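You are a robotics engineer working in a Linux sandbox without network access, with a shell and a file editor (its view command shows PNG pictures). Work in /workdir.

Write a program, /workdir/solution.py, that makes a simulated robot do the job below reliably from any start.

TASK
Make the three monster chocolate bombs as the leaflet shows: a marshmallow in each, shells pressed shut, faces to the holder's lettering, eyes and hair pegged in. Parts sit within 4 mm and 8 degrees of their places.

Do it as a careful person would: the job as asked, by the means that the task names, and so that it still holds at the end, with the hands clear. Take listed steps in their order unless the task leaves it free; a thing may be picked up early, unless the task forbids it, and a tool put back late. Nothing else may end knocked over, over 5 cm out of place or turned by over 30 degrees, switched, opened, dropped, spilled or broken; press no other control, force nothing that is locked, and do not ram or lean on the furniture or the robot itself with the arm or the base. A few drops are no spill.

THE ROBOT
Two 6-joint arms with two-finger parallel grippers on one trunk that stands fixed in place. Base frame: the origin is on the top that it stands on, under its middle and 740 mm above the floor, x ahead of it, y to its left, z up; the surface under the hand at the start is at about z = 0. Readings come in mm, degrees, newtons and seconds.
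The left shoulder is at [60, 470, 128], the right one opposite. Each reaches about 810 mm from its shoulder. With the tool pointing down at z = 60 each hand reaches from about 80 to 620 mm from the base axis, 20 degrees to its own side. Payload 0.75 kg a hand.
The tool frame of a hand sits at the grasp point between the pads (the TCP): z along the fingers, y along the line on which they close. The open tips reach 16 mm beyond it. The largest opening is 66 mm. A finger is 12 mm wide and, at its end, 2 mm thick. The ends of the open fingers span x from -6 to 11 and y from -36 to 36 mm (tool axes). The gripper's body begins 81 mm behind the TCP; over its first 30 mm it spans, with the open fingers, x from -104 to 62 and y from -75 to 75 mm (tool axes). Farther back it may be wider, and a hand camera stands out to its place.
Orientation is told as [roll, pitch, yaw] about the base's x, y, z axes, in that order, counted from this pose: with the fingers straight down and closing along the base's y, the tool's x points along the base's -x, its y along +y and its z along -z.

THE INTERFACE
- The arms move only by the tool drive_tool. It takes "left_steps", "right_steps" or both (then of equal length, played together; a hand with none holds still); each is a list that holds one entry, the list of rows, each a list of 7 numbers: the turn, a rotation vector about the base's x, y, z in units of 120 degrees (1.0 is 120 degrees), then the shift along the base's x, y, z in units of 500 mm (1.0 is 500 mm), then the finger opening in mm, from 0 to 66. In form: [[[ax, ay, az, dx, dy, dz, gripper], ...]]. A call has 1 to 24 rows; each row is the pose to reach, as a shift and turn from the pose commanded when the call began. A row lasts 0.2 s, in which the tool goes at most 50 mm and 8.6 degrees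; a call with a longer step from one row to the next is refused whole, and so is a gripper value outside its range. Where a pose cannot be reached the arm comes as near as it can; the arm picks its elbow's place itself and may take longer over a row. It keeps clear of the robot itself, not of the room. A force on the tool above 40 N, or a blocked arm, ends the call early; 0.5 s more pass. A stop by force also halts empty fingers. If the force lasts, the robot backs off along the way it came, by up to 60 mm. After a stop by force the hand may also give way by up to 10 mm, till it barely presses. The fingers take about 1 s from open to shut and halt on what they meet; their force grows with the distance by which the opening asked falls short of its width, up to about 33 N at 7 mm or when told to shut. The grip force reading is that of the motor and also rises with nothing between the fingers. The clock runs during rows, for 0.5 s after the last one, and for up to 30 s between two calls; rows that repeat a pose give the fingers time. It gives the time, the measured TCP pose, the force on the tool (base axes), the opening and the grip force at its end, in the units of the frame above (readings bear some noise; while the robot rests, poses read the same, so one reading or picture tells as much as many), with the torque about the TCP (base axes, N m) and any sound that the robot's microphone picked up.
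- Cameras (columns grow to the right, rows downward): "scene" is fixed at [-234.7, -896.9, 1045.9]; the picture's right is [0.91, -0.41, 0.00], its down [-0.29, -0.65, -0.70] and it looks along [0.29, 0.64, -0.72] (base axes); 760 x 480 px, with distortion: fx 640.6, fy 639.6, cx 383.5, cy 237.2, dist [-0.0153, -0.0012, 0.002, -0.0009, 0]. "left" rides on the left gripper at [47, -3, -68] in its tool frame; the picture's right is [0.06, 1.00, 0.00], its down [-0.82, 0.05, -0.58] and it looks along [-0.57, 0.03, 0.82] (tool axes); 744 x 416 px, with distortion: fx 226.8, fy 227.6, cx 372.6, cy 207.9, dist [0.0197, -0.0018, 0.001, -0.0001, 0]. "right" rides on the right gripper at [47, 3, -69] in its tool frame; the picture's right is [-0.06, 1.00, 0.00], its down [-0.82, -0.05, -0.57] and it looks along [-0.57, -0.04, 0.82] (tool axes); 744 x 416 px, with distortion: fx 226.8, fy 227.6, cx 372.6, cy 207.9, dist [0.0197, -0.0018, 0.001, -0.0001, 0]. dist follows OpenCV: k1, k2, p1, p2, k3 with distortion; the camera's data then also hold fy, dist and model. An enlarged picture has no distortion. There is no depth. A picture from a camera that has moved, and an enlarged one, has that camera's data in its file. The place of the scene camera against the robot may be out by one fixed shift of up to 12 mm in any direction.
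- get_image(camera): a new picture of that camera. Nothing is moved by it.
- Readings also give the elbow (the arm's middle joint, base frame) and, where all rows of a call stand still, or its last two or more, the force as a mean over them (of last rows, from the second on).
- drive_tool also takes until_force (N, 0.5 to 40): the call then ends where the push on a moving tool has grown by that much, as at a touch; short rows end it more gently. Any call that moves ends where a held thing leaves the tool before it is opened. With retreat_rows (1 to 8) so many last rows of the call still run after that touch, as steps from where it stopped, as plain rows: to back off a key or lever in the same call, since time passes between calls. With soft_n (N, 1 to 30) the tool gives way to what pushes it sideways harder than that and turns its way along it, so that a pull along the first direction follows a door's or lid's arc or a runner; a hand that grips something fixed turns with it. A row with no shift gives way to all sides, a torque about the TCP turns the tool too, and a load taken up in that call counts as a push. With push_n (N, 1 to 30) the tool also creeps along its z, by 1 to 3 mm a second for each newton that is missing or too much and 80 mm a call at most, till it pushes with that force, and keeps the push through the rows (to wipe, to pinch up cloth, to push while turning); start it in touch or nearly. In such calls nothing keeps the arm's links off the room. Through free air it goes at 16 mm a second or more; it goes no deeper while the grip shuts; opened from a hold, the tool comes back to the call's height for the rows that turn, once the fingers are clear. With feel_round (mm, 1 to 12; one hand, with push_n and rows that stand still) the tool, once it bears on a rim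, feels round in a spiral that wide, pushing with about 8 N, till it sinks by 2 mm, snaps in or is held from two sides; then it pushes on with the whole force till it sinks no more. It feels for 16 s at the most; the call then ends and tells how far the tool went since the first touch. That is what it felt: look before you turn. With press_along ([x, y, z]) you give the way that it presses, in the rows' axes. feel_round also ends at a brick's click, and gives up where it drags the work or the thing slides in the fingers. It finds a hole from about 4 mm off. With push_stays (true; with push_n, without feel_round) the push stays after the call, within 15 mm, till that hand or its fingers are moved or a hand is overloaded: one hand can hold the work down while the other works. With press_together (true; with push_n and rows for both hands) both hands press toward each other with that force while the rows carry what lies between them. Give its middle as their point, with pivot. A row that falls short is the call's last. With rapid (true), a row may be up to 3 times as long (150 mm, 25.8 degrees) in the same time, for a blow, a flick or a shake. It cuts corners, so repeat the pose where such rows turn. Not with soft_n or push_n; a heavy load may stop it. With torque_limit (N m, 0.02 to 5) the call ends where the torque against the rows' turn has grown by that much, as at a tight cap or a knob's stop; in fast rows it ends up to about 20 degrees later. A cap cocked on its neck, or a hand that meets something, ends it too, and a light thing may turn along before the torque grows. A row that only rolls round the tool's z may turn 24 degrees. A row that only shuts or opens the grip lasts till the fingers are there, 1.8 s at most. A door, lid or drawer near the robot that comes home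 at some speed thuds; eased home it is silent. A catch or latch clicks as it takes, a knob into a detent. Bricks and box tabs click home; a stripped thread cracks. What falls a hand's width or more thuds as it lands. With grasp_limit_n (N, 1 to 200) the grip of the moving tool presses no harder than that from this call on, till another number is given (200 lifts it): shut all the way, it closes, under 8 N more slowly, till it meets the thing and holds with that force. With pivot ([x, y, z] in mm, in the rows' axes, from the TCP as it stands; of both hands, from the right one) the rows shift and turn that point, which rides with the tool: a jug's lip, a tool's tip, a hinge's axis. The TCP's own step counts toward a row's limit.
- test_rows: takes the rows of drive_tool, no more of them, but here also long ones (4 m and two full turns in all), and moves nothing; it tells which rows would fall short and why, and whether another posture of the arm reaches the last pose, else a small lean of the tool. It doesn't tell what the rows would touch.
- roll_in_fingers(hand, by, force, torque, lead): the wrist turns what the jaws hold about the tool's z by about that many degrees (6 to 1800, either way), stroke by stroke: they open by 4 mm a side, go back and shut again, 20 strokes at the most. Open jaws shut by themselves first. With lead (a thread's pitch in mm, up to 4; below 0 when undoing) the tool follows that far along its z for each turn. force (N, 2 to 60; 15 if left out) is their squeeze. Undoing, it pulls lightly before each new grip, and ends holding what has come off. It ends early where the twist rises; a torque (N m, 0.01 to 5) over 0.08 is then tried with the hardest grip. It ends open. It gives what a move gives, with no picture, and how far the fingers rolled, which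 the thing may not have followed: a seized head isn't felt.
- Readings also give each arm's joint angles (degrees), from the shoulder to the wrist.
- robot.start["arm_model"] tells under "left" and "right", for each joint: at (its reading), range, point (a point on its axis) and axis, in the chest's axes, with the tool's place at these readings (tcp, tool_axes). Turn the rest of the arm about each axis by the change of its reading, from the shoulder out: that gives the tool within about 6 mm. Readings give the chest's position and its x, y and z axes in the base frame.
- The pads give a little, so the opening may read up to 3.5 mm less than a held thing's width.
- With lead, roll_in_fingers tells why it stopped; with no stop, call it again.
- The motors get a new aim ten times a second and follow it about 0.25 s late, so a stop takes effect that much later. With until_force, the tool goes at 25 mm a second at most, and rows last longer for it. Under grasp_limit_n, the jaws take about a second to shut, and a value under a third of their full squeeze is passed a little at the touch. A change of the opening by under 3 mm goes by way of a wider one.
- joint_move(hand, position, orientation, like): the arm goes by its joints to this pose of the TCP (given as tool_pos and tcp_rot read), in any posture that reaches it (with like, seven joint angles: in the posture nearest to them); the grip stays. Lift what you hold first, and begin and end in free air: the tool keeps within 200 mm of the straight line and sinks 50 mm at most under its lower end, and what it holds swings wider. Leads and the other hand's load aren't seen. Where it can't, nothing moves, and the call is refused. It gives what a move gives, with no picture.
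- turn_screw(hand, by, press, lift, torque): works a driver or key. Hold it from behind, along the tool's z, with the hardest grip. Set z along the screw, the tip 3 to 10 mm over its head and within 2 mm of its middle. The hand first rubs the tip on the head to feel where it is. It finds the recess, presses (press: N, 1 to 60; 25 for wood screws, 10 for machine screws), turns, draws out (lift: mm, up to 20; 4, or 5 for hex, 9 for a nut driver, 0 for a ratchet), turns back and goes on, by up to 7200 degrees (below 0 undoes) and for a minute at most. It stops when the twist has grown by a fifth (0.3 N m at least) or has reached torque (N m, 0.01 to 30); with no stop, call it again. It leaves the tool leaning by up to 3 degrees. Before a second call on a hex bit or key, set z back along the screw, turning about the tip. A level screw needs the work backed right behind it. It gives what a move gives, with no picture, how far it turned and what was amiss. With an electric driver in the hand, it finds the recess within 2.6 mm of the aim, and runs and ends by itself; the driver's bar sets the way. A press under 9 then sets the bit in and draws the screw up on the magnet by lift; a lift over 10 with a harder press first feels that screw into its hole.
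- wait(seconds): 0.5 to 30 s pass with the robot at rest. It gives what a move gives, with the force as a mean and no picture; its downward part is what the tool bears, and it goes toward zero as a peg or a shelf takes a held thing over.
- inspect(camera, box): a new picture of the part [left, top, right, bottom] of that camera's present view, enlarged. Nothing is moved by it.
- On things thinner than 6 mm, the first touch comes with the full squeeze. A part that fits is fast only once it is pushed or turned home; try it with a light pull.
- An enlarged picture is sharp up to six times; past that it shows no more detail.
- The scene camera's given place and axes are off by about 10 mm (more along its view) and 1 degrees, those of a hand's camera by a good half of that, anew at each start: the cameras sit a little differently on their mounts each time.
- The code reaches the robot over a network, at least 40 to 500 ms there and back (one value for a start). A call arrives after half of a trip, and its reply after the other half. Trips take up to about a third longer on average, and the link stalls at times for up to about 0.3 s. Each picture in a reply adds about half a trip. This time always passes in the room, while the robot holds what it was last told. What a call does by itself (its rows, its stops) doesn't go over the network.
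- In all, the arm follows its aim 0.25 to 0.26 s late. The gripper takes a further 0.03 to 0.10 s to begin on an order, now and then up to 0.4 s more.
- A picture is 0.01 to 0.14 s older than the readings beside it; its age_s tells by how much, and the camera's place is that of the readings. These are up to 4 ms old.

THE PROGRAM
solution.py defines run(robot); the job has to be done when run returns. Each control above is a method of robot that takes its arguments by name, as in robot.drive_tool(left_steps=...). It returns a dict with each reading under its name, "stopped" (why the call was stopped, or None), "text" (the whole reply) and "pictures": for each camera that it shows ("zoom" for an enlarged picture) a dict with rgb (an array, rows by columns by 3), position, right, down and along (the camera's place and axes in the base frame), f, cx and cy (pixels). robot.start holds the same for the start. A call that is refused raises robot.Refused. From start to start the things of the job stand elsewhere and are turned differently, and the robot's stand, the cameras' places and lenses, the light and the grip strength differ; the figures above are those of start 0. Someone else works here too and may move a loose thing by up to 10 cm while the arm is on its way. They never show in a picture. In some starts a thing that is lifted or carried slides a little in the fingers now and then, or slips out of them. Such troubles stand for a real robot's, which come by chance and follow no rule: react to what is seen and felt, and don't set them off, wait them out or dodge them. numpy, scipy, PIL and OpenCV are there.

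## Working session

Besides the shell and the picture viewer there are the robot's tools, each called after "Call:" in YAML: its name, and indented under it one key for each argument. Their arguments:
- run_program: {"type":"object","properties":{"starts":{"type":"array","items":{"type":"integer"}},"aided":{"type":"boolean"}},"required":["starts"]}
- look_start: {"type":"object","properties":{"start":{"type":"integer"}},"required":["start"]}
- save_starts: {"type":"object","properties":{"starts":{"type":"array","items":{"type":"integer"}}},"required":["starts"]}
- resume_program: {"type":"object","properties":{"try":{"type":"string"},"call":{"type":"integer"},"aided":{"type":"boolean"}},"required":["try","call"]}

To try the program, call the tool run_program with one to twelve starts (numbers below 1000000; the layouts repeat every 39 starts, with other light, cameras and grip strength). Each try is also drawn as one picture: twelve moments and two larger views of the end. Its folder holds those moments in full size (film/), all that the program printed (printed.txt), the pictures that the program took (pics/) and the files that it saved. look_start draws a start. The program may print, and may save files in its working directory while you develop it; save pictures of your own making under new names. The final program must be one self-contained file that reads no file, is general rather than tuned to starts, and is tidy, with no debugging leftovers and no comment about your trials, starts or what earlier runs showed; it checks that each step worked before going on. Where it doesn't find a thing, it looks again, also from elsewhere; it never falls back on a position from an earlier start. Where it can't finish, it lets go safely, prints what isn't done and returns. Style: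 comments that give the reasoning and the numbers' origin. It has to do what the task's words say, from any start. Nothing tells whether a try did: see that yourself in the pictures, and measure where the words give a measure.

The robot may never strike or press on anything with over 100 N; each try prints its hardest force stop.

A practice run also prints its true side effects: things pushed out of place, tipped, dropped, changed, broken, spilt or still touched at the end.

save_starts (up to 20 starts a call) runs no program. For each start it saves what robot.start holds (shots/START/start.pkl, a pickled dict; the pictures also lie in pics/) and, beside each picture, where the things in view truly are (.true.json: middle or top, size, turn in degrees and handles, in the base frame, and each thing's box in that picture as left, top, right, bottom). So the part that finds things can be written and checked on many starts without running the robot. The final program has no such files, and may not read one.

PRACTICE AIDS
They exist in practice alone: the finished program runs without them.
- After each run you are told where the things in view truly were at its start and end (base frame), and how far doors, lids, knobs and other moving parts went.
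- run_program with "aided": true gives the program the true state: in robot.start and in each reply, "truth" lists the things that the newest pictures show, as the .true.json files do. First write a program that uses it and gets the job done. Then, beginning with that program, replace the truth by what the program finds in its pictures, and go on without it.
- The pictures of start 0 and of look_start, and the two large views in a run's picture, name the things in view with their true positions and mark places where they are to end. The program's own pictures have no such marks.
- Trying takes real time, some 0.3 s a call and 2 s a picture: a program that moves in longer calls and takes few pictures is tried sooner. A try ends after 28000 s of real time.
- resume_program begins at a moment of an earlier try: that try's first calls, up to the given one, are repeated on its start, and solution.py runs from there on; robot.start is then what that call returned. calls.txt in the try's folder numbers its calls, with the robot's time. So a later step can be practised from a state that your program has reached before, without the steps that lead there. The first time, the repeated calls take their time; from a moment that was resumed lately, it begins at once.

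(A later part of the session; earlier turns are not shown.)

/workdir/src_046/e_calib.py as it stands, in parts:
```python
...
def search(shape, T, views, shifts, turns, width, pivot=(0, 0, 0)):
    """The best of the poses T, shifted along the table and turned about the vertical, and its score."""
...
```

```bash
cd /workdir && cat src/i_scout.py src/f_world.py src/dev_log.py; ls exp; cat nt.sh sm.sh
```

```text
# ---------------------------------------------------------------- looking round

# Survey poses of each arm: bearing from straight ahead toward the middle, reach, height, pitch, spin.
# Together they show all the table that the arms can reach, from well above everything on it.
SURVEY = [(70, 490, 200, 0, 0), (80, 350, 215, 5, 0), (75, 210, 215, 10, 0), (15, 210, 215, 10, 0),
          (40, 320, 215, 0, 0), (5, 370, 215, 0, 0), (38, 450, 200, -8, 0), (50, 380, 180, -30, -30)]
# Views of the holder from unlike postures tell the joints' errors apart: spin, pitch.
HOLDER_VIEWS = [(0, 0), (-85, -5), (85, 5), (0, -30), (40, 20), (-150, 20)]
WANTED = {kind: {EYES: 6, TUFTS: 3, MARSHMALLOWS: 3}.get(kind, 1) for kind in KINDS}


class Scout:
    """Moves the hands about and keeps the knowledge of the room up to date."""

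    def __init__(self, robot):
        self.robot, self.world = robot, World()
        self.arms = [Arm(robot, 'left'), Arm(robot, 'right')]
        self.held, self.rounds, self.sought = None, 0, KINDS

    def other(self, arm):
        return self.arms[1 - self.arms.index(arm)]

    def parked(self, arm):
        return abs(arm.joints - home(arm)).max() < 8

    def park(self, arm):
        if self.parked(arm):
            return
        if LEAFLET in self.world.slabs:
            arm.drive(way_to(self.world, arm, home(arm), arm.gap, np.zeros((0, 3)), None))
        else:
            arm.drive([home(arm)])

    def travel(self, arm, goal, opening=None, part=None):
        """Take a hand to a posture, the other one being out of the way. part is no obstacle."""
        self.park(self.other(arm))
        load = apply(self.held.hold, self.held.kind.bounds) if self.held else np.zeros((0, 3))
        for _ in range(4):
            arm.drive(way_to(self.world, arm, goal, max(arm.gap, opening or 0), load, part), opening, 0.7 if self.held else 1.0)
            if norm(arm.miss(arm.forward(goal))) < 20:
                return
        raise Trouble(f'the {arm.hand} arm does not follow its aim')

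    def rise(self, arm, height=HOVER):
        """Go straight up, slowly at first, while the fingers are still beside something."""
        start = arm.joints
        arm.drive([raised(arm, start, height * share) for share in (0.3, 0.6, 1)], pace=0.3)

    def look(self, arm, points=None):
        """A new view from this hand; with points, enlarged to just hold them."""
        if points is None:
            return View(self.robot.get_image(camera=arm.hand)['pictures'][arm.hand], arm)
        lens = arm.lens
        size = np.array(lens['rgb'].shape[1::-1])
        local = apply(inverse(arm.pose @ arm.mount), points)
        pixels = local[:, :2] / np.maximum(local[:, 2:], 10) * lens['f'] + [lens['cx'], lens['cy']]
        half = size / 2 * np.clip((np.ptp(pixels, axis=0) / size).max(), 1 / 6, 1)
        middle = np.clip((pixels.min(0) + pixels.max(0)) / 2, half, size - half)
        frame = [int(round(edge)) for edge in (*(middle - half), *(middle + half))]
        return View(self.robot.inspect(camera=arm.hand, box=frame)['pictures']['zoom'], arm)

    def look_from(self, point, slant, earlier, points=None, distance=200):
        """Take a free hand to where it sees a point well, and look."""
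        arm, posture = vantage(self.world, self.arms, point, slant, earlier, distance)
        self.travel(arm, posture, OPEN)
        return self.look(arm, points)

    def look_at_fingers(self, arm):
        views = []
        for opening in (16, OPEN):
            arm.grip(opening)
            views.append(self.look(arm, apply(arm.pose, grid([-22, 30], [-62, 62], [12]))))
        return views

    def scan(self, arm):
        """Wide views of this arm's side of the table, from somewhat other places in each round."""
        self.park(self.other(arm))
        for bearing, reach, height, pitch, spin in np.array(SURVEY) - [9 * (self.rounds % 3), 0, 0, 0, 0]:
            above = place(arm.base) * [1, 1, 0] + reach * turn(Z, arm.side * bearing)[:3, 0] + height * Z
            goal = arm.solve(shift(above) @ downward(arm.side * (bearing + spin), pitch))
            if LEAFLET in self.world.slabs:
                self.travel(arm, goal, OPEN)
            else:
                arm.drive([goal], OPEN)
            yield self.look(arm)

    def circle_holder(self, arm, centre):
        self.park(self.other(arm))
        outward, views = unit((centre - place(arm.base)) * [1, 1, 0]), []
        for spin, pitch in HOLDER_VIEWS:
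            turned = downward(heading(outward) + arm.side * spin, pitch)
            camera = turned @ arm.mount
            # 210 mm off, with the holder in the upper part of the picture, clear of the fingers.
            above = centre - 210 * unit(axis_of(camera) - 0.35 * camera[:3, 1]) - place(camera)
            postures = arm.solve(shift(above - np.arange(30, 200, 20)[:, None] * outward) @ turned)
            for q in postures[arm.leeway(postures) > 0][:1]:
                arm.drive([raised(arm, arm.joints, 30), raised(arm, q, 30), q])
                views.append(self.look(arm))
        return views

    def calibrate(self):
        """Find the cameras' mounts, the arms' errors and the slabs. Returns the wide views taken."""
        views, slabs = [], self.world.slabs
        for arm in self.arms:
            fingers, agreement = [], 0
            for view in self.scan(arm):
                views.append(view)
                # What lies behind the dark fingers may mislead, so they must match before two grounds.
                if agreement < 0.7:
                    fingers = fingers[-2:] + self.look_at_fingers(arm)
                    agreement = find_mount(arm, fingers) * (len(fingers) > 2)
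        for view in views:
            view.locate()
        poses = flat_poses(shift([300, 0, MAT_TOP + HOLDER.size[2]]), [np.arange(-150, 151, 12), np.arange(-264, 265, 12)],
                           np.arange(0, 180, 7.5))
        guess = poses[np.argmax(sum(np.maximum(holder_score(view, poses), 0) ** 2 for view in views))]
        # The cases repeat, so that guess can be one case off; the plate's outline tells.
        holder = max(guess @ shift(CASES[[1, 0, 2]]), key=lambda T: sum(bool(match_holder(view, T)) for view in views))
        for arm in self.arms[::-1]:
            views += self.circle_holder(arm, place(holder))
        matches = [(HOLDER, edges) for edges in (match_holder(view, holder) for view in views) if edges]
        if any(sum(edges.view.arm is arm for _, edges in matches) < 3 for arm in self.arms):
            raise Trouble('the holder is not to be found')
        slabs[HOLDER] = holder
        for reach in (20, 6, 2):
            adjust(self.arms, slabs, matches, reach)
        tighten(self.arms, slabs, views, (3, 2))
        few = views[::2]
        mat, _ = search(MAT, shift([300, 0, MAT_TOP]), few, [np.arange(-90, 91, 10)] * 2, np.arange(-12, 13, 2), 8)
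        slabs[MAT], _ = search(MAT, mat, few, [np.arange(-10, 11, 2.5)] * 2, np.arange(-2, 2.1, 0.5), 2.5)
        slabs[BOARD] = find_board(slabs[MAT], views)
        tighten(self.arms, slabs, views, (6, 4, 2.5, 1.5))
        slabs[LEAFLET], _ = search(LEAFLET, slabs[MAT] @ shift([MAT.size[0] / 2, 0, -6]) @ LEAFLET_LEAN, few,
                                   [np.arange(0, 81, 4), np.arange(-100, 101, 4)], [-3, 0, 3], 4)
        slabs[HOLDER] = lettering_forward(slabs[HOLDER], views)
        return views

    def examine(self, spot):
        """Look closely at a spot, and note the part that is there, if any."""
        shell, views = spot.family in COLOURS, []
        kinds = [kind for kind in self.sought if kind.family == spot.family and (self.missing(kind.stands_for) or not shell)]
        frame = spot.point + grid(*[np.array([-1, 1]) * (32 if shell else 17)] * 3)
        for _ in range(3):
            # Only a slanting view shows which way up a tuft is; a face shows best from above.
            views.append(self.look_from(spot.point, 25 if shell else 54, views, frame))
            for other in self.world.parts:
                if other.kind.slim and 11 < norm(other.centre - spot.point) < 35:
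                    views[-1].hide(apply(other.pose, other.kind.shape.points), 0.5)
            results = identify(kinds, spot.point, views, self.world)
            merit, kind, pose = results[0]
            rivals = [other for other, sort, T in results if sort is not kind or angle(axis_of(T), axis_of(pose)) > 20]
            if merit > max(rivals + [-1]) + 0.15 / len(views) and merit > 0.04 - 0.12 * len(views):
                break
            if merit < -0.35 and len(views) > 1:
                break
        part = Part(kind, pose)
        known = any(other.kind.family == kind.family and norm(part.centre - other.centre) < 0.3 * (kind.width + other.kind.width)
                    for other in self.world.parts)
        # Shadows and holes reach a merit of -0.35. Only a face can share its place with a part of its family.
        if merit > -0.3 and (kind.faced or not known) and (kind.slim or colour_of(part, views[-1]) == kind.family):
            self.world.parts.append(part)

    def missing(self, kind):
        return max(WANTED[kind] - sum(part.kind.stands_for is kind for part in self.world.parts), 0)

    def lacking(self, family):
        return sum(self.missing(kind) for kind in KINDS if kind.family == family)

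    def take_stock(self, views, near=None):
        """Examine the spots that these wide views show, till no part is lacking or no spot is left."""
        world, tried = self.world, []
        while len(tried) < (30 if near is None else 4):
            spots = [spot for spot in find_spots(views, world)
                     if all(spot.family != old.family or norm(spot.point - old.point) > 7 for old in tried)
                     and (near is None or norm((spot.point - near)[:2]) < 250)]
            world.spots = [spot for k, spot in enumerate(spots)
                           if sum(other.family == spot.family for other in spots[:k]) < self.lacking(spot.family)]
            if not world.spots:
                return
            while world.spots:
                hands = np.array([place(arm.pose) for arm in self.arms if not self.parked(arm)] or [np.zeros(3)])
                world.spots.sort(key=lambda spot: -norm(hands - spot.point).min())
                tried.append(world.spots.pop())
                with suppress(Trouble):
                    self.examine(tried[-1])

    def views_round(self, point):
        """Wide views of a point's surroundings from three sides."""
        views = []
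        for _ in range(3):
            views.append(self.look_from(point, 20, views, distance=270))
        return views

    def search_all(self):
        self.rounds += 1
        self.take_stock([view for arm in self.arms for view in self.scan(arm)])

    def find_slab(self, shape):
        """Look for a slab that someone may have moved. Returns how it has moved."""
        old = self.world.slabs[shape]
        views = self.views_round(place(old))
        T, _ = search(shape, old, views, [np.arange(-112, 113, 8)] * 2, np.arange(-40, 41, 5), 6)
        T, _ = search(shape, T, views, [np.arange(-8, 9, 2)] * 2, np.arange(-4, 5), 2.5)
        T, agreement = fit(shape, T, views, (4, 2.5, 1.5), np.array([9, 9, 0.01, 0.001, 0.001, 4]), slack=1)
        if agreement < 0.4:
            return np.eye(4)
        self.world.slabs[shape] = shift([*T[:2, 3], old[2, 3]]) @ turn(Z, heading(T[:3, 0]))
        return self.world.slabs[shape] @ inverse(old)


# ---------------------------------------------------------------- the room

class Part:
    """A part and where it is. hold is its pose in the tool frame while a hand carries it."""

    def __init__(self, kind, pose):
        self.kind, self.pose, self.hold = kind, pose, None
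        self.shut = False

    @property
    def centre(self):
        return apply(self.pose, [self.kind.middle])[0]

    @property
    def bottom(self):
        return apply(self.pose, self.kind.shape.points)[:, 2].min()

    @property
    def span(self):
        """Its size along the line on which the fingers close."""
        return np.ptp(apply(self.hold, self.kind.shape.points)[:, 1])


def outside(excess):
    """Signed distance from a box, given by how far a point lies beyond each pair of its walls."""
    return norm(np.maximum(excess, 0)) + np.minimum(excess.max(-1), 0)


def distance_to(solids, local):
    return np.min([outside(np.c_[abs(norm(local[:, :2] - (x, y)) - radius) - wide, abs(local[:, 2] - z) - high]) - rounding
                   for x, y, z, radius, wide, high, rounding in solids], 0)


# The robot's shoulders and middle pole, as wide as its own guard takes them (mapped with test_rows).
ROBOT = [solid(r, 0, h, (60, y)) for y in (-470, 470) for r, h in ((120, 92), (72, 200))] + [solid(58, 0, 66), solid(36, 0, 400)]
PAPER_CASES = [solid(29.5, 0, 16, centre[:2], hollow=25) for centre in CASES]
# The part of the table that the arms can reach.
TABLE = np.array([[20, -540], [590, 540]])


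class World:
    """Where the flat things (slabs) and the parts are known to be.

    spots are places yet to be examined; mishaps are tool poses at which something went wrong.
    """

    def __init__(self):
        self.slabs, self.parts, self.spots, self.mishaps = {}, [], [], []

    def floor(self, points):
        """Height of whatever flat top lies under these points."""
        height = np.zeros(np.shape(points)[:-1])
        for shape in (MAT, BOARD, HOLDER):
            T = self.slabs[shape]
            height[(abs(apply(inverse(T), points)[..., :2]) < shape.size[:2] / 2).all(-1)] = T[2, 3]
        return height

    def clearance(self, points, skip=()):
        """Distance of each point from the nearest obstacle, up to 40 mm."""
        flat = points.reshape(-1, 3)
        gaps = np.minimum(flat[:, 2], 40)
        for shape, T in self.slabs.items():
            near = flat[:, 2] < apply(T, shape.points)[:, 2].max() + 40
            local = apply(inverse(T), flat[near]) + shape.size[2] / 2 * Z
            gaps[near] = np.minimum(gaps[near], outside(abs(local) - shape.size / 2))
        things = [([s], np.eye(4), s[:3], norm(s[4:6])) for s in ROBOT]
        things += [(PAPER_CASES, self.slabs[HOLDER], place(self.slabs[HOLDER]), 100)] * (HOLDER in self.slabs)
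        things += [(part.kind.solids, part.pose, part.centre, part.kind.width / 2) for part in self.parts if part not in skip]
        for solids, T, centre, radius in things:
            near = np.flatnonzero(abs(flat[:, 1] - centre[1]) < radius + 40)
            near = near[norm(flat[near] - centre) < radius + 40]
            gaps[near] = np.minimum(gaps[near], distance_to(solids, apply(inverse(T), flat[near])))
        return gaps.reshape(points.shape[:-1])


# ================= development only =================
import builtins, pickle, time, traceback, os, json
np.set_printoptions(precision=2, suppress=True, linewidth=220)
class Tap:
    def __init__(s, robot):
        s.robot = robot; s.start = robot.start; s.Refused = robot.Refused; s.f = open('log.pkl', 'wb'); s.notes = open('notes.txt', 'w')
        s.n = 0; s.clock = robot.start.get('clock', 0); s.t0 = time.time(); s.truth = None; s.fit = 0; s.troubles = 0
    def say(s, *a): s.troubles += a[0] == 'TROUBLE'; builtins.print(f'[{s.n} {s.clock:.0f}s]', *a, file=s.notes, flush=True)
    def dump(s, **k): pickle.dump(dict(k, n=s.n), s.f); s.f.flush()
    def __getattr__(s, name):
        def call(**k):
            assert s.n < 1100 and s.troubles < 10, 'dev limit'
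            r = getattr(s.robot, name)(**k); s.n += 1; s.clock = r.get('clock', s.clock); s.truth = r.get('truth'); s.reply = r
            if r.get('stopped'): s.say('STOPPED', r['stopped'][:200])
            more = [l for l in r.get('text', '').split('\n') if l and name == 'drive_tool' and not l.startswith(('left_', 'right_', 'chest', 'clock', 'left joints', 'right joints', 'stops so', 'truth', 'stopped', 'clock'))]
            if more: s.say('TEXT', [m[:200] for m in more])
            return r
        return call
def desc(T): return f'{place(T).round(1)} tilt {angle(axis_of(T), Z):.1f}@{heading(axis_of(T)):.0f} yaw {heading(T[:3, 0]):.0f}'
def spy(owner, name, after=None, before=None):
    old = owner[name] if isinstance(owner, dict) else getattr(owner, name, None)
    if old is None: return
    def new(*a, **k):
        b = before(*a, **k) if before else None
        r = old(*a, **k)
        if after: after(r, b, *a, **k)
        return r
    owner.__setitem__(name, new) if isinstance(owner, dict) else setattr(owner, name, new)
ARM_KEYS = 'zero_error base mount told_mount finger_mount aim bias opening lead read gap'.split()
def state(job):
    W = job.world
    return dict(slabs={k: W.slabs.get(globals()[k]) for k in ('HOLDER', 'MAT', 'BOARD', 'LEAFLET')}, parts=[(p.kind.name, p.pose, p.shut) for p in W.parts],
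                arms=[tuple(getattr(a, k) for k in ARM_KEYS) for a in job.arms], held=job.held and (W.parts.index(job.held), job.held.hold),
                seats=[s.part and W.parts.index(s.part) for s in job.seats])
def restore(job, st):
    W = job.world; KN = {k.name: k for k in KINDS + OVERTURNED}
    W.slabs.update({globals()[k]: T for k, T in st['slabs'].items()}); W.parts[:] = [Part(KN[n], T) for n, T, _ in st['parts']]
    for p, e in zip(W.parts, st['parts']): p.shut = e[2]
    for a, vals in zip(job.arms, st['arms']): a.__dict__.update(zip(ARM_KEYS, vals))
    for s, i in zip(job.seats, st['seats']): s.part = None if i is None else W.parts[i]
def verdict(robot, say, rb):
    truth = robot.get_image(camera='scene').get('truth')
    if not truth: return
    h = next(t for t in truth if 'holder' in t['name']); H = shift([*h['centre'][:2], 0]) @ turn(Z, h['yaw']); worst = []; yaws = []
    def local(t): return apply(inverse(H), [t['centre']])[0]
    def near(name, p):
        c = [t for t in truth if name in t['name']]
        if not c: worst.append((0, 0, name + '?')); return np.array(p)
        t = min(c, key=lambda t: norm(local(t) - p)); worst.append((round(float(norm(local(t) - p)), 1), min(t.get('tilt') or 0, 180 - (t.get('tilt') or 0) if 'marsh' in name else 999), name)); return local(t)
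    for colour, x in zip(COLOURS, (-85, 0, 85)):
        near(colour + ' bottom', [x, 0, 38]); near('marsh', [x, 0, 45]); a, b, c = near('eye', [x + 9.5, -4.3, 78]), near('eye', [x - 9.5, -4.3, 78]), near('tuft', [x, 13.2, 81])
        yaws.append(int(round((heading(a - b) + wrap(heading(c - (a + b) / 2) - 90)) / 2)))
    text = f"VERDICT off {max(worst)[::2]} tilt {max(w[1] for w in worst)} yaws {yaws} unseen {sum('?' in w[2] for w in worst)} troubles {rb.troubles}"
    say(text); builtins.print(text)
real_run = run
def run(robot):
    rb = Tap(robot); say = rb.say; G = globals()
    if robot.start.get('clock', 0) > 1:
        path, n = open('/workdir/resume.txt').read().split(); f = open(f'/workdir/runs/{path}/log.pkl', 'rb'); rb.n = int(n)
        rb.start = pickle.load(f)['start']
        while True:
            e = pickle.load(f)
            if e['what'] == 'plan' and e['n'] == rb.n: break
        Job.calibrate = lambda job: restore(job, e['state']) or 1; stock = Job.take_stock
        Job.take_stock = lambda job, views, *a: views == 1 or stock(job, views, *a)
    rb.dump(what='start', start=rb.start)
    def on_look(v, b, job, arm, points=None):
        v.n = rb.n; rb.dump(what='view', hand=arm.hand, jpg=cv2.imencode('.jpg', v.rgb[..., ::-1], [1, 93, cv2.IMWRITE_JPEG_SAMPLING_FACTOR, cv2.IMWRITE_JPEG_SAMPLING_FACTOR_444])[1], f=v.f, centre=v.centre, read=v.read, gap=v.gap, zoom=points is not None, state=state(job), truth=rb.truth)
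        if rb.truth and points is not None and any(s.part for s in job.seats):
            say('      truth', *[f"{t['name'][:9]}{np.round(t['centre'], 1)} t{t.get('tilt')} y{t.get('yaw')};" for t in rb.truth if 'centre' in t and 'holder' not in t['name'] and norm(np.subtract(t['centre'], points.mean(0))[:2]) < 42])
    spy(Job, 'look', on_look)
    def on_drive(r, b, arm, postures, opening=None, pace=1.0, push=None, **k):
        rb.dump(what='drive', hand=arm.hand, before=b, goal=postures[-1] - arm.zero_error, aim=arm.aim, read=arm.read, sag=arm.sag(arm.read), pace=pace, push=push, force=arm.force, bias=arm.bias, ok=r)
        if push is not None: rb.pushes.append(f'{push}>{arm.above(arm.forward(postures[-1])):.1f}/{arm.force[2]:.0f}')
    rb.pushes = []
    spy(Arm, 'drive', on_drive, lambda arm, *a, **k: (arm.read, arm.aim))
    spy(Arm, 'nudge', lambda r, b, arm, miss: rb.dump(what='nudge', miss=miss, moved=apply(arm.pose, [TIP])[0] - b), lambda arm, miss: apply(arm.pose, [TIP])[0])
    spy(Arm, 'descend', lambda r, b, arm, T, *a, **k: say('   descend', rb.n - b, 'miss', arm.miss(T).round(1), 'rot', norm(rotation_between(arm.pose, T)).round(1), 'F', arm.force.round(0), *rb.pushes), lambda *a, **k: (rb.pushes.clear(), rb.n)[1])
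    spy(Arm, 'bear_down', lambda r, b, arm, T, f: say('   bear', f, 'miss', arm.miss(T).round(1), 'gap', arm.gap, *rb.pushes, 'SNAP' * arm.snapped), lambda *a, **k: rb.pushes.clear())
    spy(G, 'covered', lambda r, b, seat, view: say('   covered', seat.kind.name, r))
    spy(G, 'upright_in', lambda r, b, seat, view: r or say('   upright', seat.kind.name, r))
    spy(Arm, 'grip', lambda r, b, arm, o, **k: o or say('   grip', arm.gap))
    spy(G, 'find_mount', lambda r, b, arm, v: say('mount', arm.hand, round(r, 2), place(arm.mount) - place(arm.told_mount)))
    spy(Job, 'calibrate', lambda r, b, job: say('calibrated', [a.zero_error for a in job.arms], *[desc(T) for T in job.world.slabs.values()]))
    spy(G, 'find_spots', lambda r, b, *a, **k: say('spots', *[f'{s.family}{s.point[:2].astype(int)}{s.strength:.2f}' for s in r]))
    def on_id(r, b, kinds, point, views, *a):
        family = kinds[0].family
        say(' id', family, point.round(), len(views), *[f'{k.name}/{angle(axis_of(T), Z):.0f}:{s + k.usual:.2f}' for s, k, T in r[:3]]); rb.dump(what='identify', family=family, point=point, views=[v.n for v in views], result=[(s, k.name, T) for s, k, T in r])
    spy(G, 'identify', on_id)
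    spy(Job, 'examine', lambda r, b, job, spot: [say('  ->', r.kind.name, r.centre.round(1), desc(r.pose).split('] ')[1]) for r in job.world.parts[b:]], lambda job, spot: len(job.world.parts))
    def on_fit(r, b, shape, T, views, *a, **k):
        rb.fit = r[1]; rb.last = r[0]
        if shape in (HOLDER, BOARD) and (len(views) > 1 or views[0].f > 240): say('   slab', round(r[1], 2), 'moved', twist_between(T, r[0]).round(1)); rb.dump(what='slab', kind='HOLDER' if shape is HOLDER else 'BOARD', prior=T, pose=r[0], view=views[0].n, score=r[1])
    spy(G, 'fit', on_fit)
    def on_refit(r, b, kind, T, view, *a, **k):
        names = [f.name for f in traceback.extract_stack()]
        if 'check_hold' not in names: log_fit('follow' if 'follow' in names else 'hang' if 'lifts_bomb' in names else 'base', kind, T, *r, view)
        else: rb.holds.append(r)
    def log_fit(who, kind, T, found, score, view, more=''):
        say('  ', who, kind.name[:12], round(score, 2), 'ok' if sound(kind, score) else 'BAD', more, 'moved', twist_between(T, found).round(1), desc(found)); rb.dump(what=who, kind=kind.name, prior=T, pose=found, view=view.n, score=score)
    spy(G, 'refit', on_refit); rb.holds = []
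    def on_hold(r, b, part, view):
        log_fit('hold', part.kind, view.tool @ b, view.tool @ part.hold, max(rb.fit, rb.holds[0][1]), view, f'gap {view.gap}'); rb.holds.clear()
    spy(G, 'check_hold', on_hold, lambda part, view: part.hold)
    def on_plan(leg, b, job, goal):
        T = leg.part.pose @ leg.grasp
        say('PLAN', goal.kind.name, leg.part.centre.round(), f'tilt {angle(axis_of(leg.part.pose), Z):.0f} cost {leg.cost:.1f}', leg.arm.hand, f'lean {angle(axis_of(T), -Z):.0f}', 'to goal' if leg.seat is goal else 'via', desc(leg.seat.pose), f'{time.process_time() - b:.1f}s')
    spy(Job, 'plan', on_plan, lambda job, goal: (rb.dump(what='plan', state=state(job)), time.process_time())[1])
    G['print'] = lambda *a: (say('TROUBLE' if a[0] == 'Trouble:' else 'RESULT', *[str(x)[:170] + (' CRASH ' + traceback.format_exc()[-700:] if isinstance(x, Exception) and not isinstance(x, Trouble) else '') for x in a[a[0] == 'Trouble:':]]), a[0] == 'Trouble:' or builtins.print(a[0][:90]))
    for name in ('put_back', 'search_all', 'find_slab', 'settle_doubt', 'straighten', 'recheck', 'lifts_bomb', 'square_up', 'search_seats'): spy(Job, name, None, lambda *a, name=name: say('DO', name))
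    if 'experiment' in G: experiment(rb)
    try:
        real_run(rb)
    except Exception:
        say('CRASH', traceback.format_exc()[-900:]); builtins.print('CRASH', traceback.format_exc()[-100:])
    try: verdict(robot, say, rb)
    except Exception: say('VERDICT failed', traceback.format_exc()[-300:])
e2.py
e3.py
e4.py
e5.py
flip.py
jolt.py
jolt2.py
shake.py
stop.py
#!/bin/bash
# nt.sh RUN FROM TO [grep -E pattern]
awk -v a=$2 -v b=$3 '{n=substr($1,2)+0} /^\[/ && n>=a && n<=b' /workdir/runs/$1/notes.txt | grep -E "${4:-.}" | sed -E 's/^\[([0-9]+) [0-9]+s\]/\1/; s/  */ /g; s/\[ /[/g; s/ \]/]/g; s/pegged ca/eye/g; s/hair tuft/tuft/g; s/large mar|marshmallow/mm/g; s/ (bo(t(t(om?)?)?)?)( shell)?/B/g; s/ (fa(c(e( s(h(ell)?)?)?)?)?)/F/g; s/, upside down,/^/g; s/green/g/g; s/orange/o/g; s/purple/p/g; s/check_//; s/\.0([] ;])/\1/g; s/\.([] ])/\1/g' | cut -c1-${W:-200}
#!/bin/bash
# sm.sh NNN : troubles of all runs with that number
for d in /workdir/runs/$1_*; do r=$(basename $d); echo "== $r"; W=${W:-150} /workdir/nt.sh $r 0 9999 "TROUBLE|STOPPED|CRASH|VERDICT|END|RESULT| via |DO (search|find)|out of reach$2"; done
```

```bash
cd /workdir && W=220 ./nt.sh 046_start153 255 410 | head -120
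```

```text
256 descend 3 miss [0.3 -0.9 -0.6] rot 0.3 F [-1 -0 2]
260 truth mm[344 74 45] t0 y-136; pB[343 73 38] t0 y61;
260 follow mm 0.98 ok moved [0.5 0.3 0.8 -0.3 -0.1 -0] [341.8 70.4 36.2] tilt 0.3@112 yaw 9
260 base pB 0.96 ok moved [-0.2 -0.1 0 -0.3 0.1 -0] [341 70 26.3] tilt 0.3@77 yaw 9
260 PLAN gF [403 361 28] tilt 2 cost 4.1 left lean 39 to goal [370.3 -98.4 49.5] tilt 0.1@-5 yaw 9 0.3s
262 truth
262 follow gF 0.76 ok moved [-0.3 -0.5 0.7 -0.3 0.5 0] [402.9 360.4 17] tilt 1.3@171 yaw 48
266 descend 4 miss [-0.3 -1.2 -0.9] rot 0.2 F [-3 -1 5] 0>-0.1/5
267 grip 53.9
270 truth gB[373 -95 38] t0 y97; mm[373 -96 45] t0 y82;
270 hold gF 0.74 ok gap 53.9 moved [-0.2 0.2 -0.2 0.1 0.2 0.3] [315.4 -77.6 82.9] tilt 0.5@14 yaw 10
270 base gB 0.83 ok moved [-0.3 0 0.5 -0.1 -0.1 0] [369.9 -98.4 26.8] tilt 0.2@139 yaw 9
270 follow mm 0.96 ok moved [-0.5 0.3 0.8 0.1 0 -0] [369.1 -99.3 36.6] tilt 0.1@-80 yaw 9
273 descend 3 miss [-0 0.4 0.7] rot 0.5 F [-1 6 0]
278 bear 6 miss [-0.6 1.8 -3.9] gap 54 0>1.7/2 0>4.0/2 3>3.9/6 6>3.7/8 0>0.1/1 
282 truth gB[373 -95 38] t0 y98; mm[373 -96 45] t0 y83;
282 follow gF 0.49 BAD moved [1.2 -3.4 2.2 7.5 -1 -3] [371 -101.7 52] tilt 7.5@-100 yaw 6
282 TROUBLE the gF did not stay as it was put
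287 truth gB[373 -95 38] t0 y98; mm[373 -96 45] t0 y83;
287 id g [370 -98 59] 1 gF/13:0.35 gF^/168:0.29 gF^/146:0.28
289 truth gB[373 -95 38] t0 y98; mm[373 -96 45] t0 y83;
289 id g [370 -98 59] 2 gF/12:0.61 gF^/177:0.20 gF^/146:0.18
289 -> gF [370.3 -98.9 63.5] tilt 12.4@108 yaw 10
289 DO square_up
291 truth gB[373 -95 38] t0 y98; mm[373 -96 45] t0 y83;
291 follow gF 0.73 ok moved [-0.2 -0.5 0.1 -0.8 0.9 0.2] [370.9 -101.8 52.1] tilt 12.9@104 yaw 10
295 descend 4 miss [0.2 0.1 2.4] rot 0.1 F [-1 -2 1]
296 grip 54.1
299 truth gB[371 -96 38] t0 y97; mm[370 -97 45] t0 y82;
299 follow gF 0.46 BAD moved [-0.8 -3.1 0.9 -5.4 -3.1 -2.5] [369.1 -101.4 50.7] tilt 6.4@119 yaw 8
299 TROUBLE the gF did not drop into place
302 truth gB[371 -96 38] t0 y97; mm[370 -97 45] t0 y82;
302 id g [370 -98 54] 1 gF/10:0.49 gF^/157:0.27 gF^/146:0.21
304 truth gB[371 -96 38] t0 y97; mm[370 -97 45] t0 y82;
304 id g [370 -98 54] 2 gF/10:0.75 gF^/175:0.26 gF^/149:0.17
304 -> gF [367.8 -100.7 63.6] tilt 10.2@99 yaw 7
304 DO square_up
306 truth gB[371 -96 38] t0 y97; mm[370 -97 45] t0 y82;
306 follow gF 0.58 ok moved [-0.9 -0.2 0.8 -0.6 -0.6 0.8] [367.3 -103 53] tilt 10.9@102 yaw 8
309 descend 3 miss [0.2 0.7 -0.7] rot 0.2 F [0 -0 2]
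310 grip 54.9
313 truth gB[372 -96 38] t0 y99; mm[371 -97 45] t0 y84;
313 follow gF 0.38 BAD moved [-2 -3.3 1.2 -5.7 0.4 5.4] [367.8 -101.6 51] tilt 5.8@90 yaw 13
313 TROUBLE the gF did not drop into place
316 truth gB[372 -96 38] t0 y99; mm[371 -97 45] t0 y84;
316 id g [370 -98 54] 1 gF/10:0.49 gF^/168:0.35 gF^/159:0.24
318 truth gB[372 -96 38] t0 y99; mm[371 -97 45] t0 y84;
318 id g [370 -98 54] 2 gF/11:0.64 gF^/139:0.23 gF^/178:0.22
318 -> gF [369 -100.2 62.8] tilt 10.8@104 yaw 10
318 DO square_up
320 truth gB[372 -96 38] t0 y99; mm[371 -97 45] t0 y84;
320 follow gF 0.53 ok moved [-0.5 -0.2 1.1 0.1 0.7 0.1] [369 -102.5 52.4] tilt 10.6@101 yaw 10
323 descend 3 miss [-0.8 -0.4 -0.7] rot 0.2 F [1 0 2]
324 grip 54.6
327 truth gB[372 -96 38] t0 y100; mm[372 -97 45] t0 y85;
327 follow gF 0.43 BAD moved [-0.8 -3.8 1.5 -7.2 -0.8 0.5] [369 -102.2 51.4] tilt 7.4@97 yaw 11
327 TROUBLE the gF did not drop into place
330 truth gB[372 -96 38] t0 y100; mm[372 -97 45] t0 y85;
330 id g [370 -98 54] 1 gF/11:0.51 gF^/172:0.30 gF^/156:0.21
332 truth gB[372 -96 38] t0 y100; mm[372 -97 45] t0 y85;
332 id g [370 -98 54] 2 gF/10:0.61 gF^/177:0.26 gF^/144:0.18
332 -> gF [369.3 -100.8 63.6] tilt 10.0@103 yaw 10
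332 DO square_up
334 truth gB[372 -96 38] t0 y100; mm[372 -97 45] t0 y85;
334 follow gF 0.62 ok moved [-0.5 0 0.8 -0.6 -0.5 0.4] [369.3 -102.8 52.8] tilt 10.7@105 yaw 11
337 descend 3 miss [-0.1 -0.1 -0] rot 0.3 F [1 -1 1]
338 grip 54.9
341 truth gB[372 -95 38] t0 y101; mm[371 -97 45] t0 y86;
341 follow gF 0.33 BAD moved [-1.6 -2.5 1 -4.8 -1 1.7] [368.2 -100.8 50.8] tilt 5.1@104 yaw 12
341 TROUBLE the gF did not drop into place
344 truth gB[372 -95 38] t0 y101; mm[371 -97 45] t0 y86;
344 id g [370 -98 54] 1 gF/11:0.50 gF^/173:0.25 gF^/145:0.25
346 truth gB[372 -95 38] t0 y101; mm[371 -97 45] t0 y86;
346 id g [370 -98 54] 2 gF/10:0.61 gF^/177:0.25 gF^/143:0.19
346 -> gF [368.8 -99.8 63.6] tilt 10.1@102 yaw 9
346 PLAN gF [369 -100 64] tilt 10 cost 0.3 right lean 3 to goal [369.9 -98.4 49.8] tilt 0.2@139 yaw 9 0.4s
349 truth gB[372 -95 38] t0 y101; mm[371 -97 45] t0 y86;
349 follow gF 0.65 ok moved [-0.1 0.1 -0.6 -2.7 0.7 -1] [369.1 -101.8 51.5] tilt 12.6@96 yaw 8
353 descend 4 miss [0.5 0.2 1.3] rot 0.3 F [2 1 2]
354 grip 54.6
357 truth gB[380 -120 67] t13 y102; mm[380 -123 74] t13 y87;
357 hold gF 0.54 ok gap 54.6 moved [-0.2 -0.9 0.2 -0.7 -0.3 -0.1] [377.9 -129.2 80.3] tilt 0.9@128 yaw 10
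357 base gB 0 BAD moved [-1 -0.1 -0.1 0 -0 -0] [368.9 -98.5 26.2] tilt 0.0@-157 yaw 9
357 TROUBLE the place for the gF is not as it was
357 DO put_back
358 grip 54.6
363 descend 3 miss [0.4 0.5 -0] rot 0.4 F [1 1 4]
365 DO settle_doubt
365 DO recheck
367 truth gB[370 -96 38] t0 y101; mm[370 -98 45] t0 y86;
367 base gB 0.39 BAD moved [-2.3 -1.1 -0.3 0.1 -0 0] [367.6 -99.5 26] tilt 0.1@-119 yaw 9
369 truth gB[370 -96 38] t0 y101; mm[370 -98 45] t0 y86;
369 base gB 0.33 BAD moved [0.3 -4.5 2.7 0.2 -0.1 -0] [370.2 -102.9 29] tilt 0.2@-131 yaw 9
371 truth gB[370 -96 38] t0 y101; mm[370 -98 45] t0 y86;
371 base gB 0.49 BAD moved [-1.8 -3.9 4.9 0.2 -0.2 -0] [368.2 -102.3 31.2] tilt 0.3@-142 yaw 9
371 DO find_slab
378 slab 0.83 moved [0.2 0.2 -0 0 -0 0.2]
378 DO recheck
381 truth gB[370 -96 38] t0 y101; mm[370 -98 45] t0 y86;
381 base gB 0.5 BAD moved [-2.2 -4.3 4.7 0.1 -0.4 -0] [368.3 -102.4 31] tilt 0.4@-166 yaw 10
383 truth gB[370 -96 38] t0 y101; mm[370 -98 45] t0 y86;
383 base gB 0.32 BAD moved [-3.2 -1.9 1.5 0 0.1 -0] [367.3 -100.1 27.8] tilt 0.1@-33 yaw 10
385 truth gB[370 -96 38] t0 y101; mm[370 -98 45] t0 y86;
385 base gB 0.38 BAD moved [-2.9 -1.5 0.7 0 -0 0] [367.6 -99.6 27] tilt 0.0@-144 yaw 10
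385 DO search_seats
387 truth gB[370 -96 38] t0 y101; mm[370 -98 45] t0 y86;
387 id g [370 -98 54] 1 gF/9:0.44 gF^/172:0.26 gF^/144:0.22
389 truth gB[370 -96 38] t0 y101; mm[370 -98 45] t0 y86;
389 id g [370 -98 54] 2 gF/10:0.68 gF^/169:0.27 gF^/141:0.17
389 -> gF [367.4 -100.8 63.5] tilt 10.4@101 yaw 10
389 PLAN gF [367 -101 64] tilt 10 cost 0.3 right lean 5 to goal [370.4 -98.1 49.8] tilt 0.2@139 yaw 10 0.4s
391 truth gB[370 -96 38] t0 y101; mm[370 -98 45] t0 y86;
391 follow gF 0.66 ok moved [-0.3 0.3 -0.2 -0.1 -0 -0.1] [367.5 -102.6 51.9] tilt 10.4@101 yaw 10
394 descend 3 miss [0.4 0.9 0.2] rot 0.5 F [2 2 2]
395 grip 54.6
398 truth gB[384 -58 72] t15 y111; mm[385 -62 79] t15 y96;
398 hold gF 0.79 ok gap 54.2 moved [0.1 0.7 -0 -1.8 2.1 -2.4] [380.9 -69.4 85.9] tilt 2.3@49 yaw 7
398 base gB 0.08 BAD moved [1.4 -3.7 -0.5 0.1 0 0] [371.8 -101.8 25.8] tilt 0.1@-66 yaw 10
398 follow mm 0.1 BAD moved [-3.2 2.6 0.8 -0 0.1 -0] [366.4 -96.5 37.4] tilt 0.1@30 yaw 10
398 TROUBLE the mm has moved in its shell
```

```bash
cd /workdir && ./sm.sh 046 "|square_up" | grep -v "^[0-9]* PLAN" | head -120; cat exp/jolt2.py; grep -l square_up runs/0[34]*/notes.txt
```

```text
== 046_start149
556 DO find_slab
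584 RESULT All threeBmbs are made.
584 VERDICT off (1.7, 'eye') tilt 0 yaws [2, 0, 1] unseen 3 troubles 0
584 END 1452s real, 71s cpu ['298864']
== 046_start150
597 DO find_slab
612 RESULT All threeBmbs are made.
612 VERDICT off (2.3, 'eye') tilt 0 yaws [2, 2, 2] unseen 3 troubles 0
612 END 1245s real, 80s cpu ['305572']
== 046_start151
568 DO find_slab
585 RESULT All threeBmbs are made.
585 VERDICT off (2.7, 'eye') tilt 0 yaws [2, 2, -3] unseen 3 troubles 0
585 END 1180s real, 74s cpu ['301016']
== 046_start152
550 DO find_slab
576 RESULT All threeBmbs are made.
576 VERDICT off (3.6, 'marsh') tilt 0 yaws [2, 1, -2] unseen 0 troubles 0
576 END 1271s real, 79s cpu ['307512']
== 046_start153
282 TROUBLE the gF did not stay as it was put
289 DO square_up
299 TROUBLE the gF did not drop into place
304 DO square_up
313 TROUBLE the gF did not drop into place
318 DO square_up
327 TROUBLE the gF did not drop into place
332 DO square_up
341 TROUBLE the gF did not drop into place
357 TROUBLE the place for the gF is not as it was
371 DO find_slab
385 DO search_seats
398 TROUBLE the mm has moved in its shell
437 DO find_slab
444 DO search_seats
449 DO search_all
524 DO find_slab
532 DO search_seats
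537 DO search_all
667 DO find_slab
673 DO search_seats
678 DO search_all
750 DO find_slab
757 DO search_seats
762 DO search_all
867 DO find_slab
874 DO search_seats
879 DO search_all
1100 CRASH self.pick(leg)
1100 VERDICT off (303.0, 'tuft') tilt 90 yaws [-5, -5, -5] unseen 3 troubles 7
1100 END 2249s real, 182s cpu ['305112']
== 046_start154
202 TROUBLE the mm is no longer where it was
559 DO find_slab
576 RESULT All threeBmbs are made.
576 VERDICT off (82.1, 'marsh') tilt 0 yaws [-1, 1, 2] unseen 0 troubles 1
576 END 1286s real, 87s cpu ['301092']
== 046_start155
170 TROUBLE the oB is not in the fingers as it was
237 TROUBLE the mm did not stay as it was put
489 TROUBLE the eye is no longer where it was
642 DO find_slab
680 RESULT All threeBmbs are made.
680 VERDICT off (2.4, 'eye') tilt 0 yaws [1, 1, 0] unseen 3 troubles 3
680 END 1591s real, 103s cpu ['306200']
== 046_start156
177 STOPPED stopped in row 7 (left hand): the held thing left the tool; the commanded pose is now the measured one
177 TROUBLE stopped in row 7 (left hand): the held thing left the tool; the commanded pose is now the measured one
309 TROUBLE the oF is no longer where it was
643 DO find_slab
679 RESULT All threeBmbs are made.
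679 VERDICT off (2.2, 'marsh') tilt 0 yaws [-2, 2, -2] unseen 0 troubles 2
679 END 1496s real, 88s cpu ['299808']
== 046_start157
260 DO square_up
262 TROUBLE the gF is not as it was put
267 DO square_up
276 TROUBLE the gF did not drop into place
281 DO square_up
306 TROUBLE there is no free way for the left hand
426 TROUBLE the eye is no longer where it was
649 DO find_slab
665 RESULT All threeBmbs are made.
665 VERDICT off (2.2, 'eye') tilt 0 yaws [2, -2, 1] unseen 3 troubles 4
665 END 1757s real, 95s cpu ['303244']
== 046_start158
582 DO find_slab
607 RESULT All threeBmbs are made.
607 VERDICT off (83.7, 'marsh') tilt 0 yaws [0, 1, 4] unseen 0 troubles 0
607 END 1416s real, 76s cpu ['304368']

def experiment(rb):
    state = dict(on=None)
    def after(r, b, arm, *a, **k):
        if state['on'] is not None:
            t = rb.robot.inspect(camera=arm.hand, box=[248, 60, 496, 200]).get('truth') or []
            p = state['on']; t = [x for x in t if 'centre' in x and 'holder' not in x['name'] and norm(np.subtract(x['centre'], p)[:2]) < 12]
            rb.say('  J', f'{arm.gap:.1f}', arm.force.round(0), arm.tip.round(1), *[f"{x['name'][:9]}{np.round(x['centre'])}t{x.get('tilt')}" for x in sorted(t, key=lambda x: x['centre'][2])])
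    spy(Arm, 'send', after)
    def start(r, b, job, arm, seat):
        state['on'] = place(seat.pose) if seat.kind.faced and isinstance(seat.base, Seat) else None
        after(0, 0, arm)
    spy(Job, 'lead_in', start)
    spy(Job, 'put', lambda *a: state.update(on=None))
    Job.straighten = lambda *a: True
    due = Job.due; Job.due = lambda job, seat: not seat.kind.pegged and due(job, seat)
    Job.find_holder = lambda job: None
runs/035_start79/notes.txt
runs/042_start128/notes.txt
runs/043_start139/notes.txt
runs/046_start153/notes.txt
runs/046_start157/notes.txt
```

```bash
cd /workdir && W=200 ./nt.sh 046_start157 235 312 | head -70; cat > t100.py <<'E'
import re,glob,sys,numpy as np
rows=[]
for d in sorted(sum([glob.glob(f'runs/{p}*') for p in sys.argv[1:]],[])):
    try: L=open(d+'/notes.txt').read().split('\n')
    except: continue
    for i,l in enumerate(L):
        if 'PLAN' in l and 'face shell' in l and 'to goal' in l and 'upside' not in l:
            hand='left' if ' left ' in l else 'right'; lean=re.search(r'lean (\d+)',l).group(1)
            de=be=fo=None
            for m in L[i+1:i+40]:
                if 'PLAN' in m or 'TROUBLE' in m: break
                if 'descend' in m and be is None: de=m
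                if ' bear ' in m and fo is None: be=m
                if be and 'follow' in m and 'face' in m and fo is None: fo=m; break
            if be and fo:
                v=lambda s:np.array(re.search(r'miss \[(.*?)\]',s).group(1).split(),float)
                mv=np.array(re.search(r'moved \[(.*?)\]',fo).group(1).split(),float)
                rows.append((d[5:],hand,int(lean),np.hypot(*v(de)[:2]),np.hypot(*v(be)[:2]),-v(be)[2],'SNAP' in be,'BAD' in fo,float(re.search(r'tilt ([\d.]+)',fo).group(1)),np.hypot(*mv[:2]),v(be)[:2],mv[:2]))
print(len(rows))
a=np.array([r[2:10] for r in rows],float)
print('side miss pct',np.percentile(a[:,2],[25,50,75,90,97]).round(1),'height',np.percentile(a[:,3],[3,25,50,75,90,97]).round(1),'snap',a[:,4].mean())
for r in rows:
    if r[7] or r[8]>3 or r[4]>2: print(r[0],r[1],r[2],'desc %.1f stall %.1f h %.1f'%r[3:6],'SNAP'*r[6],'BAD'*r[7],'tilt %.1f moved %.1f'%r[8:10],r[10],r[11])
E
python3 t100.py 035 036 037 038 039 040 041 042 043 044 045 046
```

```text
236 truth mm[408 50 45] t0 y-155; pB[408 48 38] t0 y14;
236 follow mm 0.92 ok moved [0.2 1.2 0.6 0.4 -0.4 -0] [402.1 49.9 36.8] tilt 0.5@-139 yaw -72
236 base pB 0.98 ok moved [-0.1 -0.2 0.5 0.1 -0 -0] [401.8 48.5 26.8] tilt 0.1@-115 yaw -72
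236 PLAN gF [421 381 28] tilt 2 cost 1.5 left lean 5 to goal [240.8 -0.2 49.5] tilt 0.2@79 yaw -72 0.4s
238 truth gF[428 380 29] t0 y-168;
238 follow gF 0.81 ok moved [0.3 -1.1 1 -0.5 -0.4 -0.3] [420.7 380.4 17] tilt 1.6@-76 yaw 103
241 descend 3 miss [0.3 -0.4 0] rot 0.2 F [0 0 2]
242 grip 53.3
246 truth gB[247 -1 38] t0 y-116; mm[247 -2 45] t0 y-52;
246 hold gF 0.66 ok gap 53.2 moved [-0.2 1.6 -0 0.9 1.4 -0.8] [257.6 -28 85.6] tilt 0.9@-50 yaw -73
246 base gB 0.84 ok moved [0.1 -0.4 1.2 0.1 0 -0] [240.9 -0.7 27.5] tilt 0.1@-56 yaw -72
246 follow mm 0.99 ok moved [0 0.1 2.2 -0 0 0] [240.6 -1.5 38.7] tilt 0.0@53 yaw -72
252 descend 6 miss [0.3 0.2 -0.6] rot 0.4 F [2 -5 -0]
256 bear 6 miss [0.8 -0.5 -4.3] gap 52.8 0>0.9/3 0>3.7/5 3>3.8/7 0>0.3/0 
260 truth gB[247 -2 38] t0 y-121; mm[247 -3 45] t0 y-57;
260 follow gF 0.58 ok moved [-1.7 0.9 2.5 4.7 3.9 -3.6] [239.2 0.2 53] tilt 6.2@-52 yaw -76
260 DO square_up
262 truth gB[247 -2 38] t0 y-121; mm[247 -3 45] t0 y-57; gF[247 -1 63] t11 y14;
262 follow gF 0.51 BAD moved [0.6 0.2 0.5 1.9 3.8 -2] [239.9 0.3 53.5] tilt 10.2@-43 yaw -78
262 TROUBLE the gF is not as it was put
265 truth gB[247 -2 38] t0 y-121; mm[247 -3 45] t0 y-57; gF[247 -1 63] t11 y14;
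265 id g [240 -1 59] 1 gF/11:0.69 gF^/149:0.31 gF^/169:0.31
267 truth gB[247 -2 38] t0 y-121; mm[247 -3 45] t0 y-57; gF[247 -1 63] t11 y14;
267 id g [240 -1 59] 2 gF/12:0.71 gF^/144:0.26 gF^/171:0.25
267 -> gF [239.6 -1.2 63.4] tilt 11.6@-43 yaw -78
267 DO square_up
269 truth gB[247 -2 38] t0 y-121; mm[247 -3 45] t0 y-57; gF[247 -1 63] t11 y14;
269 follow gF 0.66 ok moved [1.1 -0.6 0.2 -0.8 0.7 -0] [239 -0.2 52.1] tilt 11.6@-38 yaw -78
272 descend 3 miss [-0 0.1 0.3] rot 0.2 F [2 -1 1]
273 grip 54.3
276 truth gB[247 1 38] t0 y-124; mm[247 1 45] t0 y-60; gF[246 2 64] t8 y15;
276 follow gF 0.46 BAD moved [-1.5 2.8 1.1 1.7 4 3.6] [239.5 2.1 51.6] tilt 4.4@-22 yaw -74
276 TROUBLE the gF did not drop into place
279 truth gB[247 1 38] t0 y-124; mm[247 1 45] t0 y-60; gF[246 2 64] t8 y15;
279 id g [241 -1 54] 1 gF/8:0.66 gF^/172:0.32 gF^/146:0.21
281 truth gB[247 1 38] t0 y-124; mm[247 1 45] t0 y-60;
281 id g [241 -1 54] 2 gF/7:0.63 gF^/142:0.31 gF^/169:0.24
281 -> gF [240.5 3.2 65.4] tilt 6.8@-27 yaw -75
281 DO square_up
283 truth gB[247 1 38] t0 y-124; mm[247 1 45] t0 y-60;
283 follow gF 0.67 ok moved [0.2 -0.5 -0.1 -0.8 0.1 -0.3] [239.5 3.4 53.7] tilt 6.5@-21 yaw -76
286 descend 3 miss [-0.2 1.1 0] rot 0.2 F [0 -2 0]
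287 grip 53.7
290 truth gB[246 2 38] t0 y-123; mm[245 2 45] t0 y-60;
290 follow gF 0.69 ok moved [-0.7 3.3 0.5 -2.2 0.9 1.7] [240.2 2.6 51] tilt 2.4@67 yaw -74
292 truth gB[246 2 38] t0 y-123; mm[245 2 45] t0 y-60;
292 follow gF 0.68 ok moved [-0.1 -0.4 0.5 -0.3 0.3 0.2] [240.2 2.2 51.5] tilt 2.8@65 yaw -73
295 descend 3 miss [0 -0.4 0.4] rot 0.2 F [1 0 2]
298 TEXT ['heard: snap']
298 bear 12 miss [-0.7 -0.7 2.9] gap 2 0>0.1/2 0>-0.3/2 3>-2.6/4 SNAP
299 PLAN oF [474 286 23] tilt 22 cost 1 left lean 29 to goal [322.7 24.7 49.9] tilt 0.1@109 yaw -72 0.4s
301 truth
301 follow oF 0.88 ok moved [1.1 -0.6 0.6 -0.7 -0.8 -0.2] [471.1 285.5 12.8] tilt 21.2@-1 yaw 147
304 descend 3 miss [0.5 -0.4 0.3] rot 0.4 F [-1 1 2]
305 grip 52.3
306 TROUBLE there is no free way for the left hand
306 DO put_back
307 grip 52.3
312 descend 3 miss [-0.4 0.1 -1] rot 0.1 F [-1 0 2]
207
side miss pct [0.6 0.9 1.4 1.9 2.3] height [-1.2  2.3  3.   3.9  4.7  5.4] snap 0.06280193236714976
038_start96 left 14 desc 0.2 stall 2.6 h 2.4   tilt 1.5 moved 2.9 [ 2.5 -0.6] [-1.1  2.7]
039_start111 left 14 desc 0.5 stall 2.3 h 6.5   tilt 1.6 moved 0.1 [-1.   2.1] [-0.  -0.1]
039_start99 left 15 desc 0.2 stall 2.1 h -1.2 SNAP  tilt 0.8 moved 1.4 [ 1.6 -1.4] [-0.8  1.2]
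040_start113 left 14 desc 1.3 stall 2.3 h -2.6 SNAP  tilt 1.4 moved 2.3 [ 1.3 -1.9] [-1.3  1.9]
040_start119 left 24 desc 0.3 stall 2.9 h 3.1   tilt 0.8 moved 0.6 [1.  2.7] [-0.1 -0.6]
040_start119 left 13 desc 0.6 stall 2.4 h 4.0   tilt 1.4 moved 0.9 [0.9 2.2] [ 0.3 -0.9]
042_start123 left 23 desc 0.4 stall 2.4 h 1.6   tilt 0.6 moved 1.4 [-2.3  0.5] [ 0.4 -1.3]
042_start123 left 13 desc 1.2 stall 2.3 h 3.9   tilt 1.1 moved 1.7 [-1.   2.1] [ 0.9 -1.5]
042_start128 left 15 desc 0.2 stall 2.5 h 5.0   tilt 1.1 moved 2.4 [ 2.5 -0.1] [-2.3  0.8]
042_start130 left 5 desc 0.6 stall 2.2 h 4.7   tilt 1.5 moved 2.8 [ 1.6 -1.5] [-0.6  2.7]
043_start133 left 0 desc 0.3 stall 2.3 h 1.4   tilt 1.6 moved 1.1 [ 1.7 -1.6] [-1.1  0.3]
043_start133 left 13 desc 0.6 stall 2.2 h 3.9   tilt 1.5 moved 1.6 [1.1 1.9] [-1.3 -0.9]
043_start139 left 2 desc 0.3 stall 2.2 h 4.5   tilt 3.8 moved 0.8 [-1.1  1.9] [ 0.6 -0.6]
043_start140 left 5 desc 0.2 stall 2.3 h 2.6   tilt 2.4 moved 1.2 [-1.3  1.9] [-0.8 -0.9]
045_start147 left 16 desc 0.1 stall 2.1 h 1.7   tilt 1.7 moved 1.2 [-0.4  2.1] [ 1.1 -0.4]
045_start148 left 2 desc 0.4 stall 1.0 h 5.5   tilt 3.4 moved 0.1 [-0.4  0.9] [-0.1  0.1]
046_start153 left 39 desc 0.4 stall 1.9 h 3.9  BAD tilt 7.5 moved 3.6 [-0.6  1.8] [ 1.2 -3.4]
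046_start157 left 5 desc 0.4 stall 0.9 h 4.3   tilt 6.2 moved 1.9 [ 0.8 -0.5] [-1.7  0.9]
```

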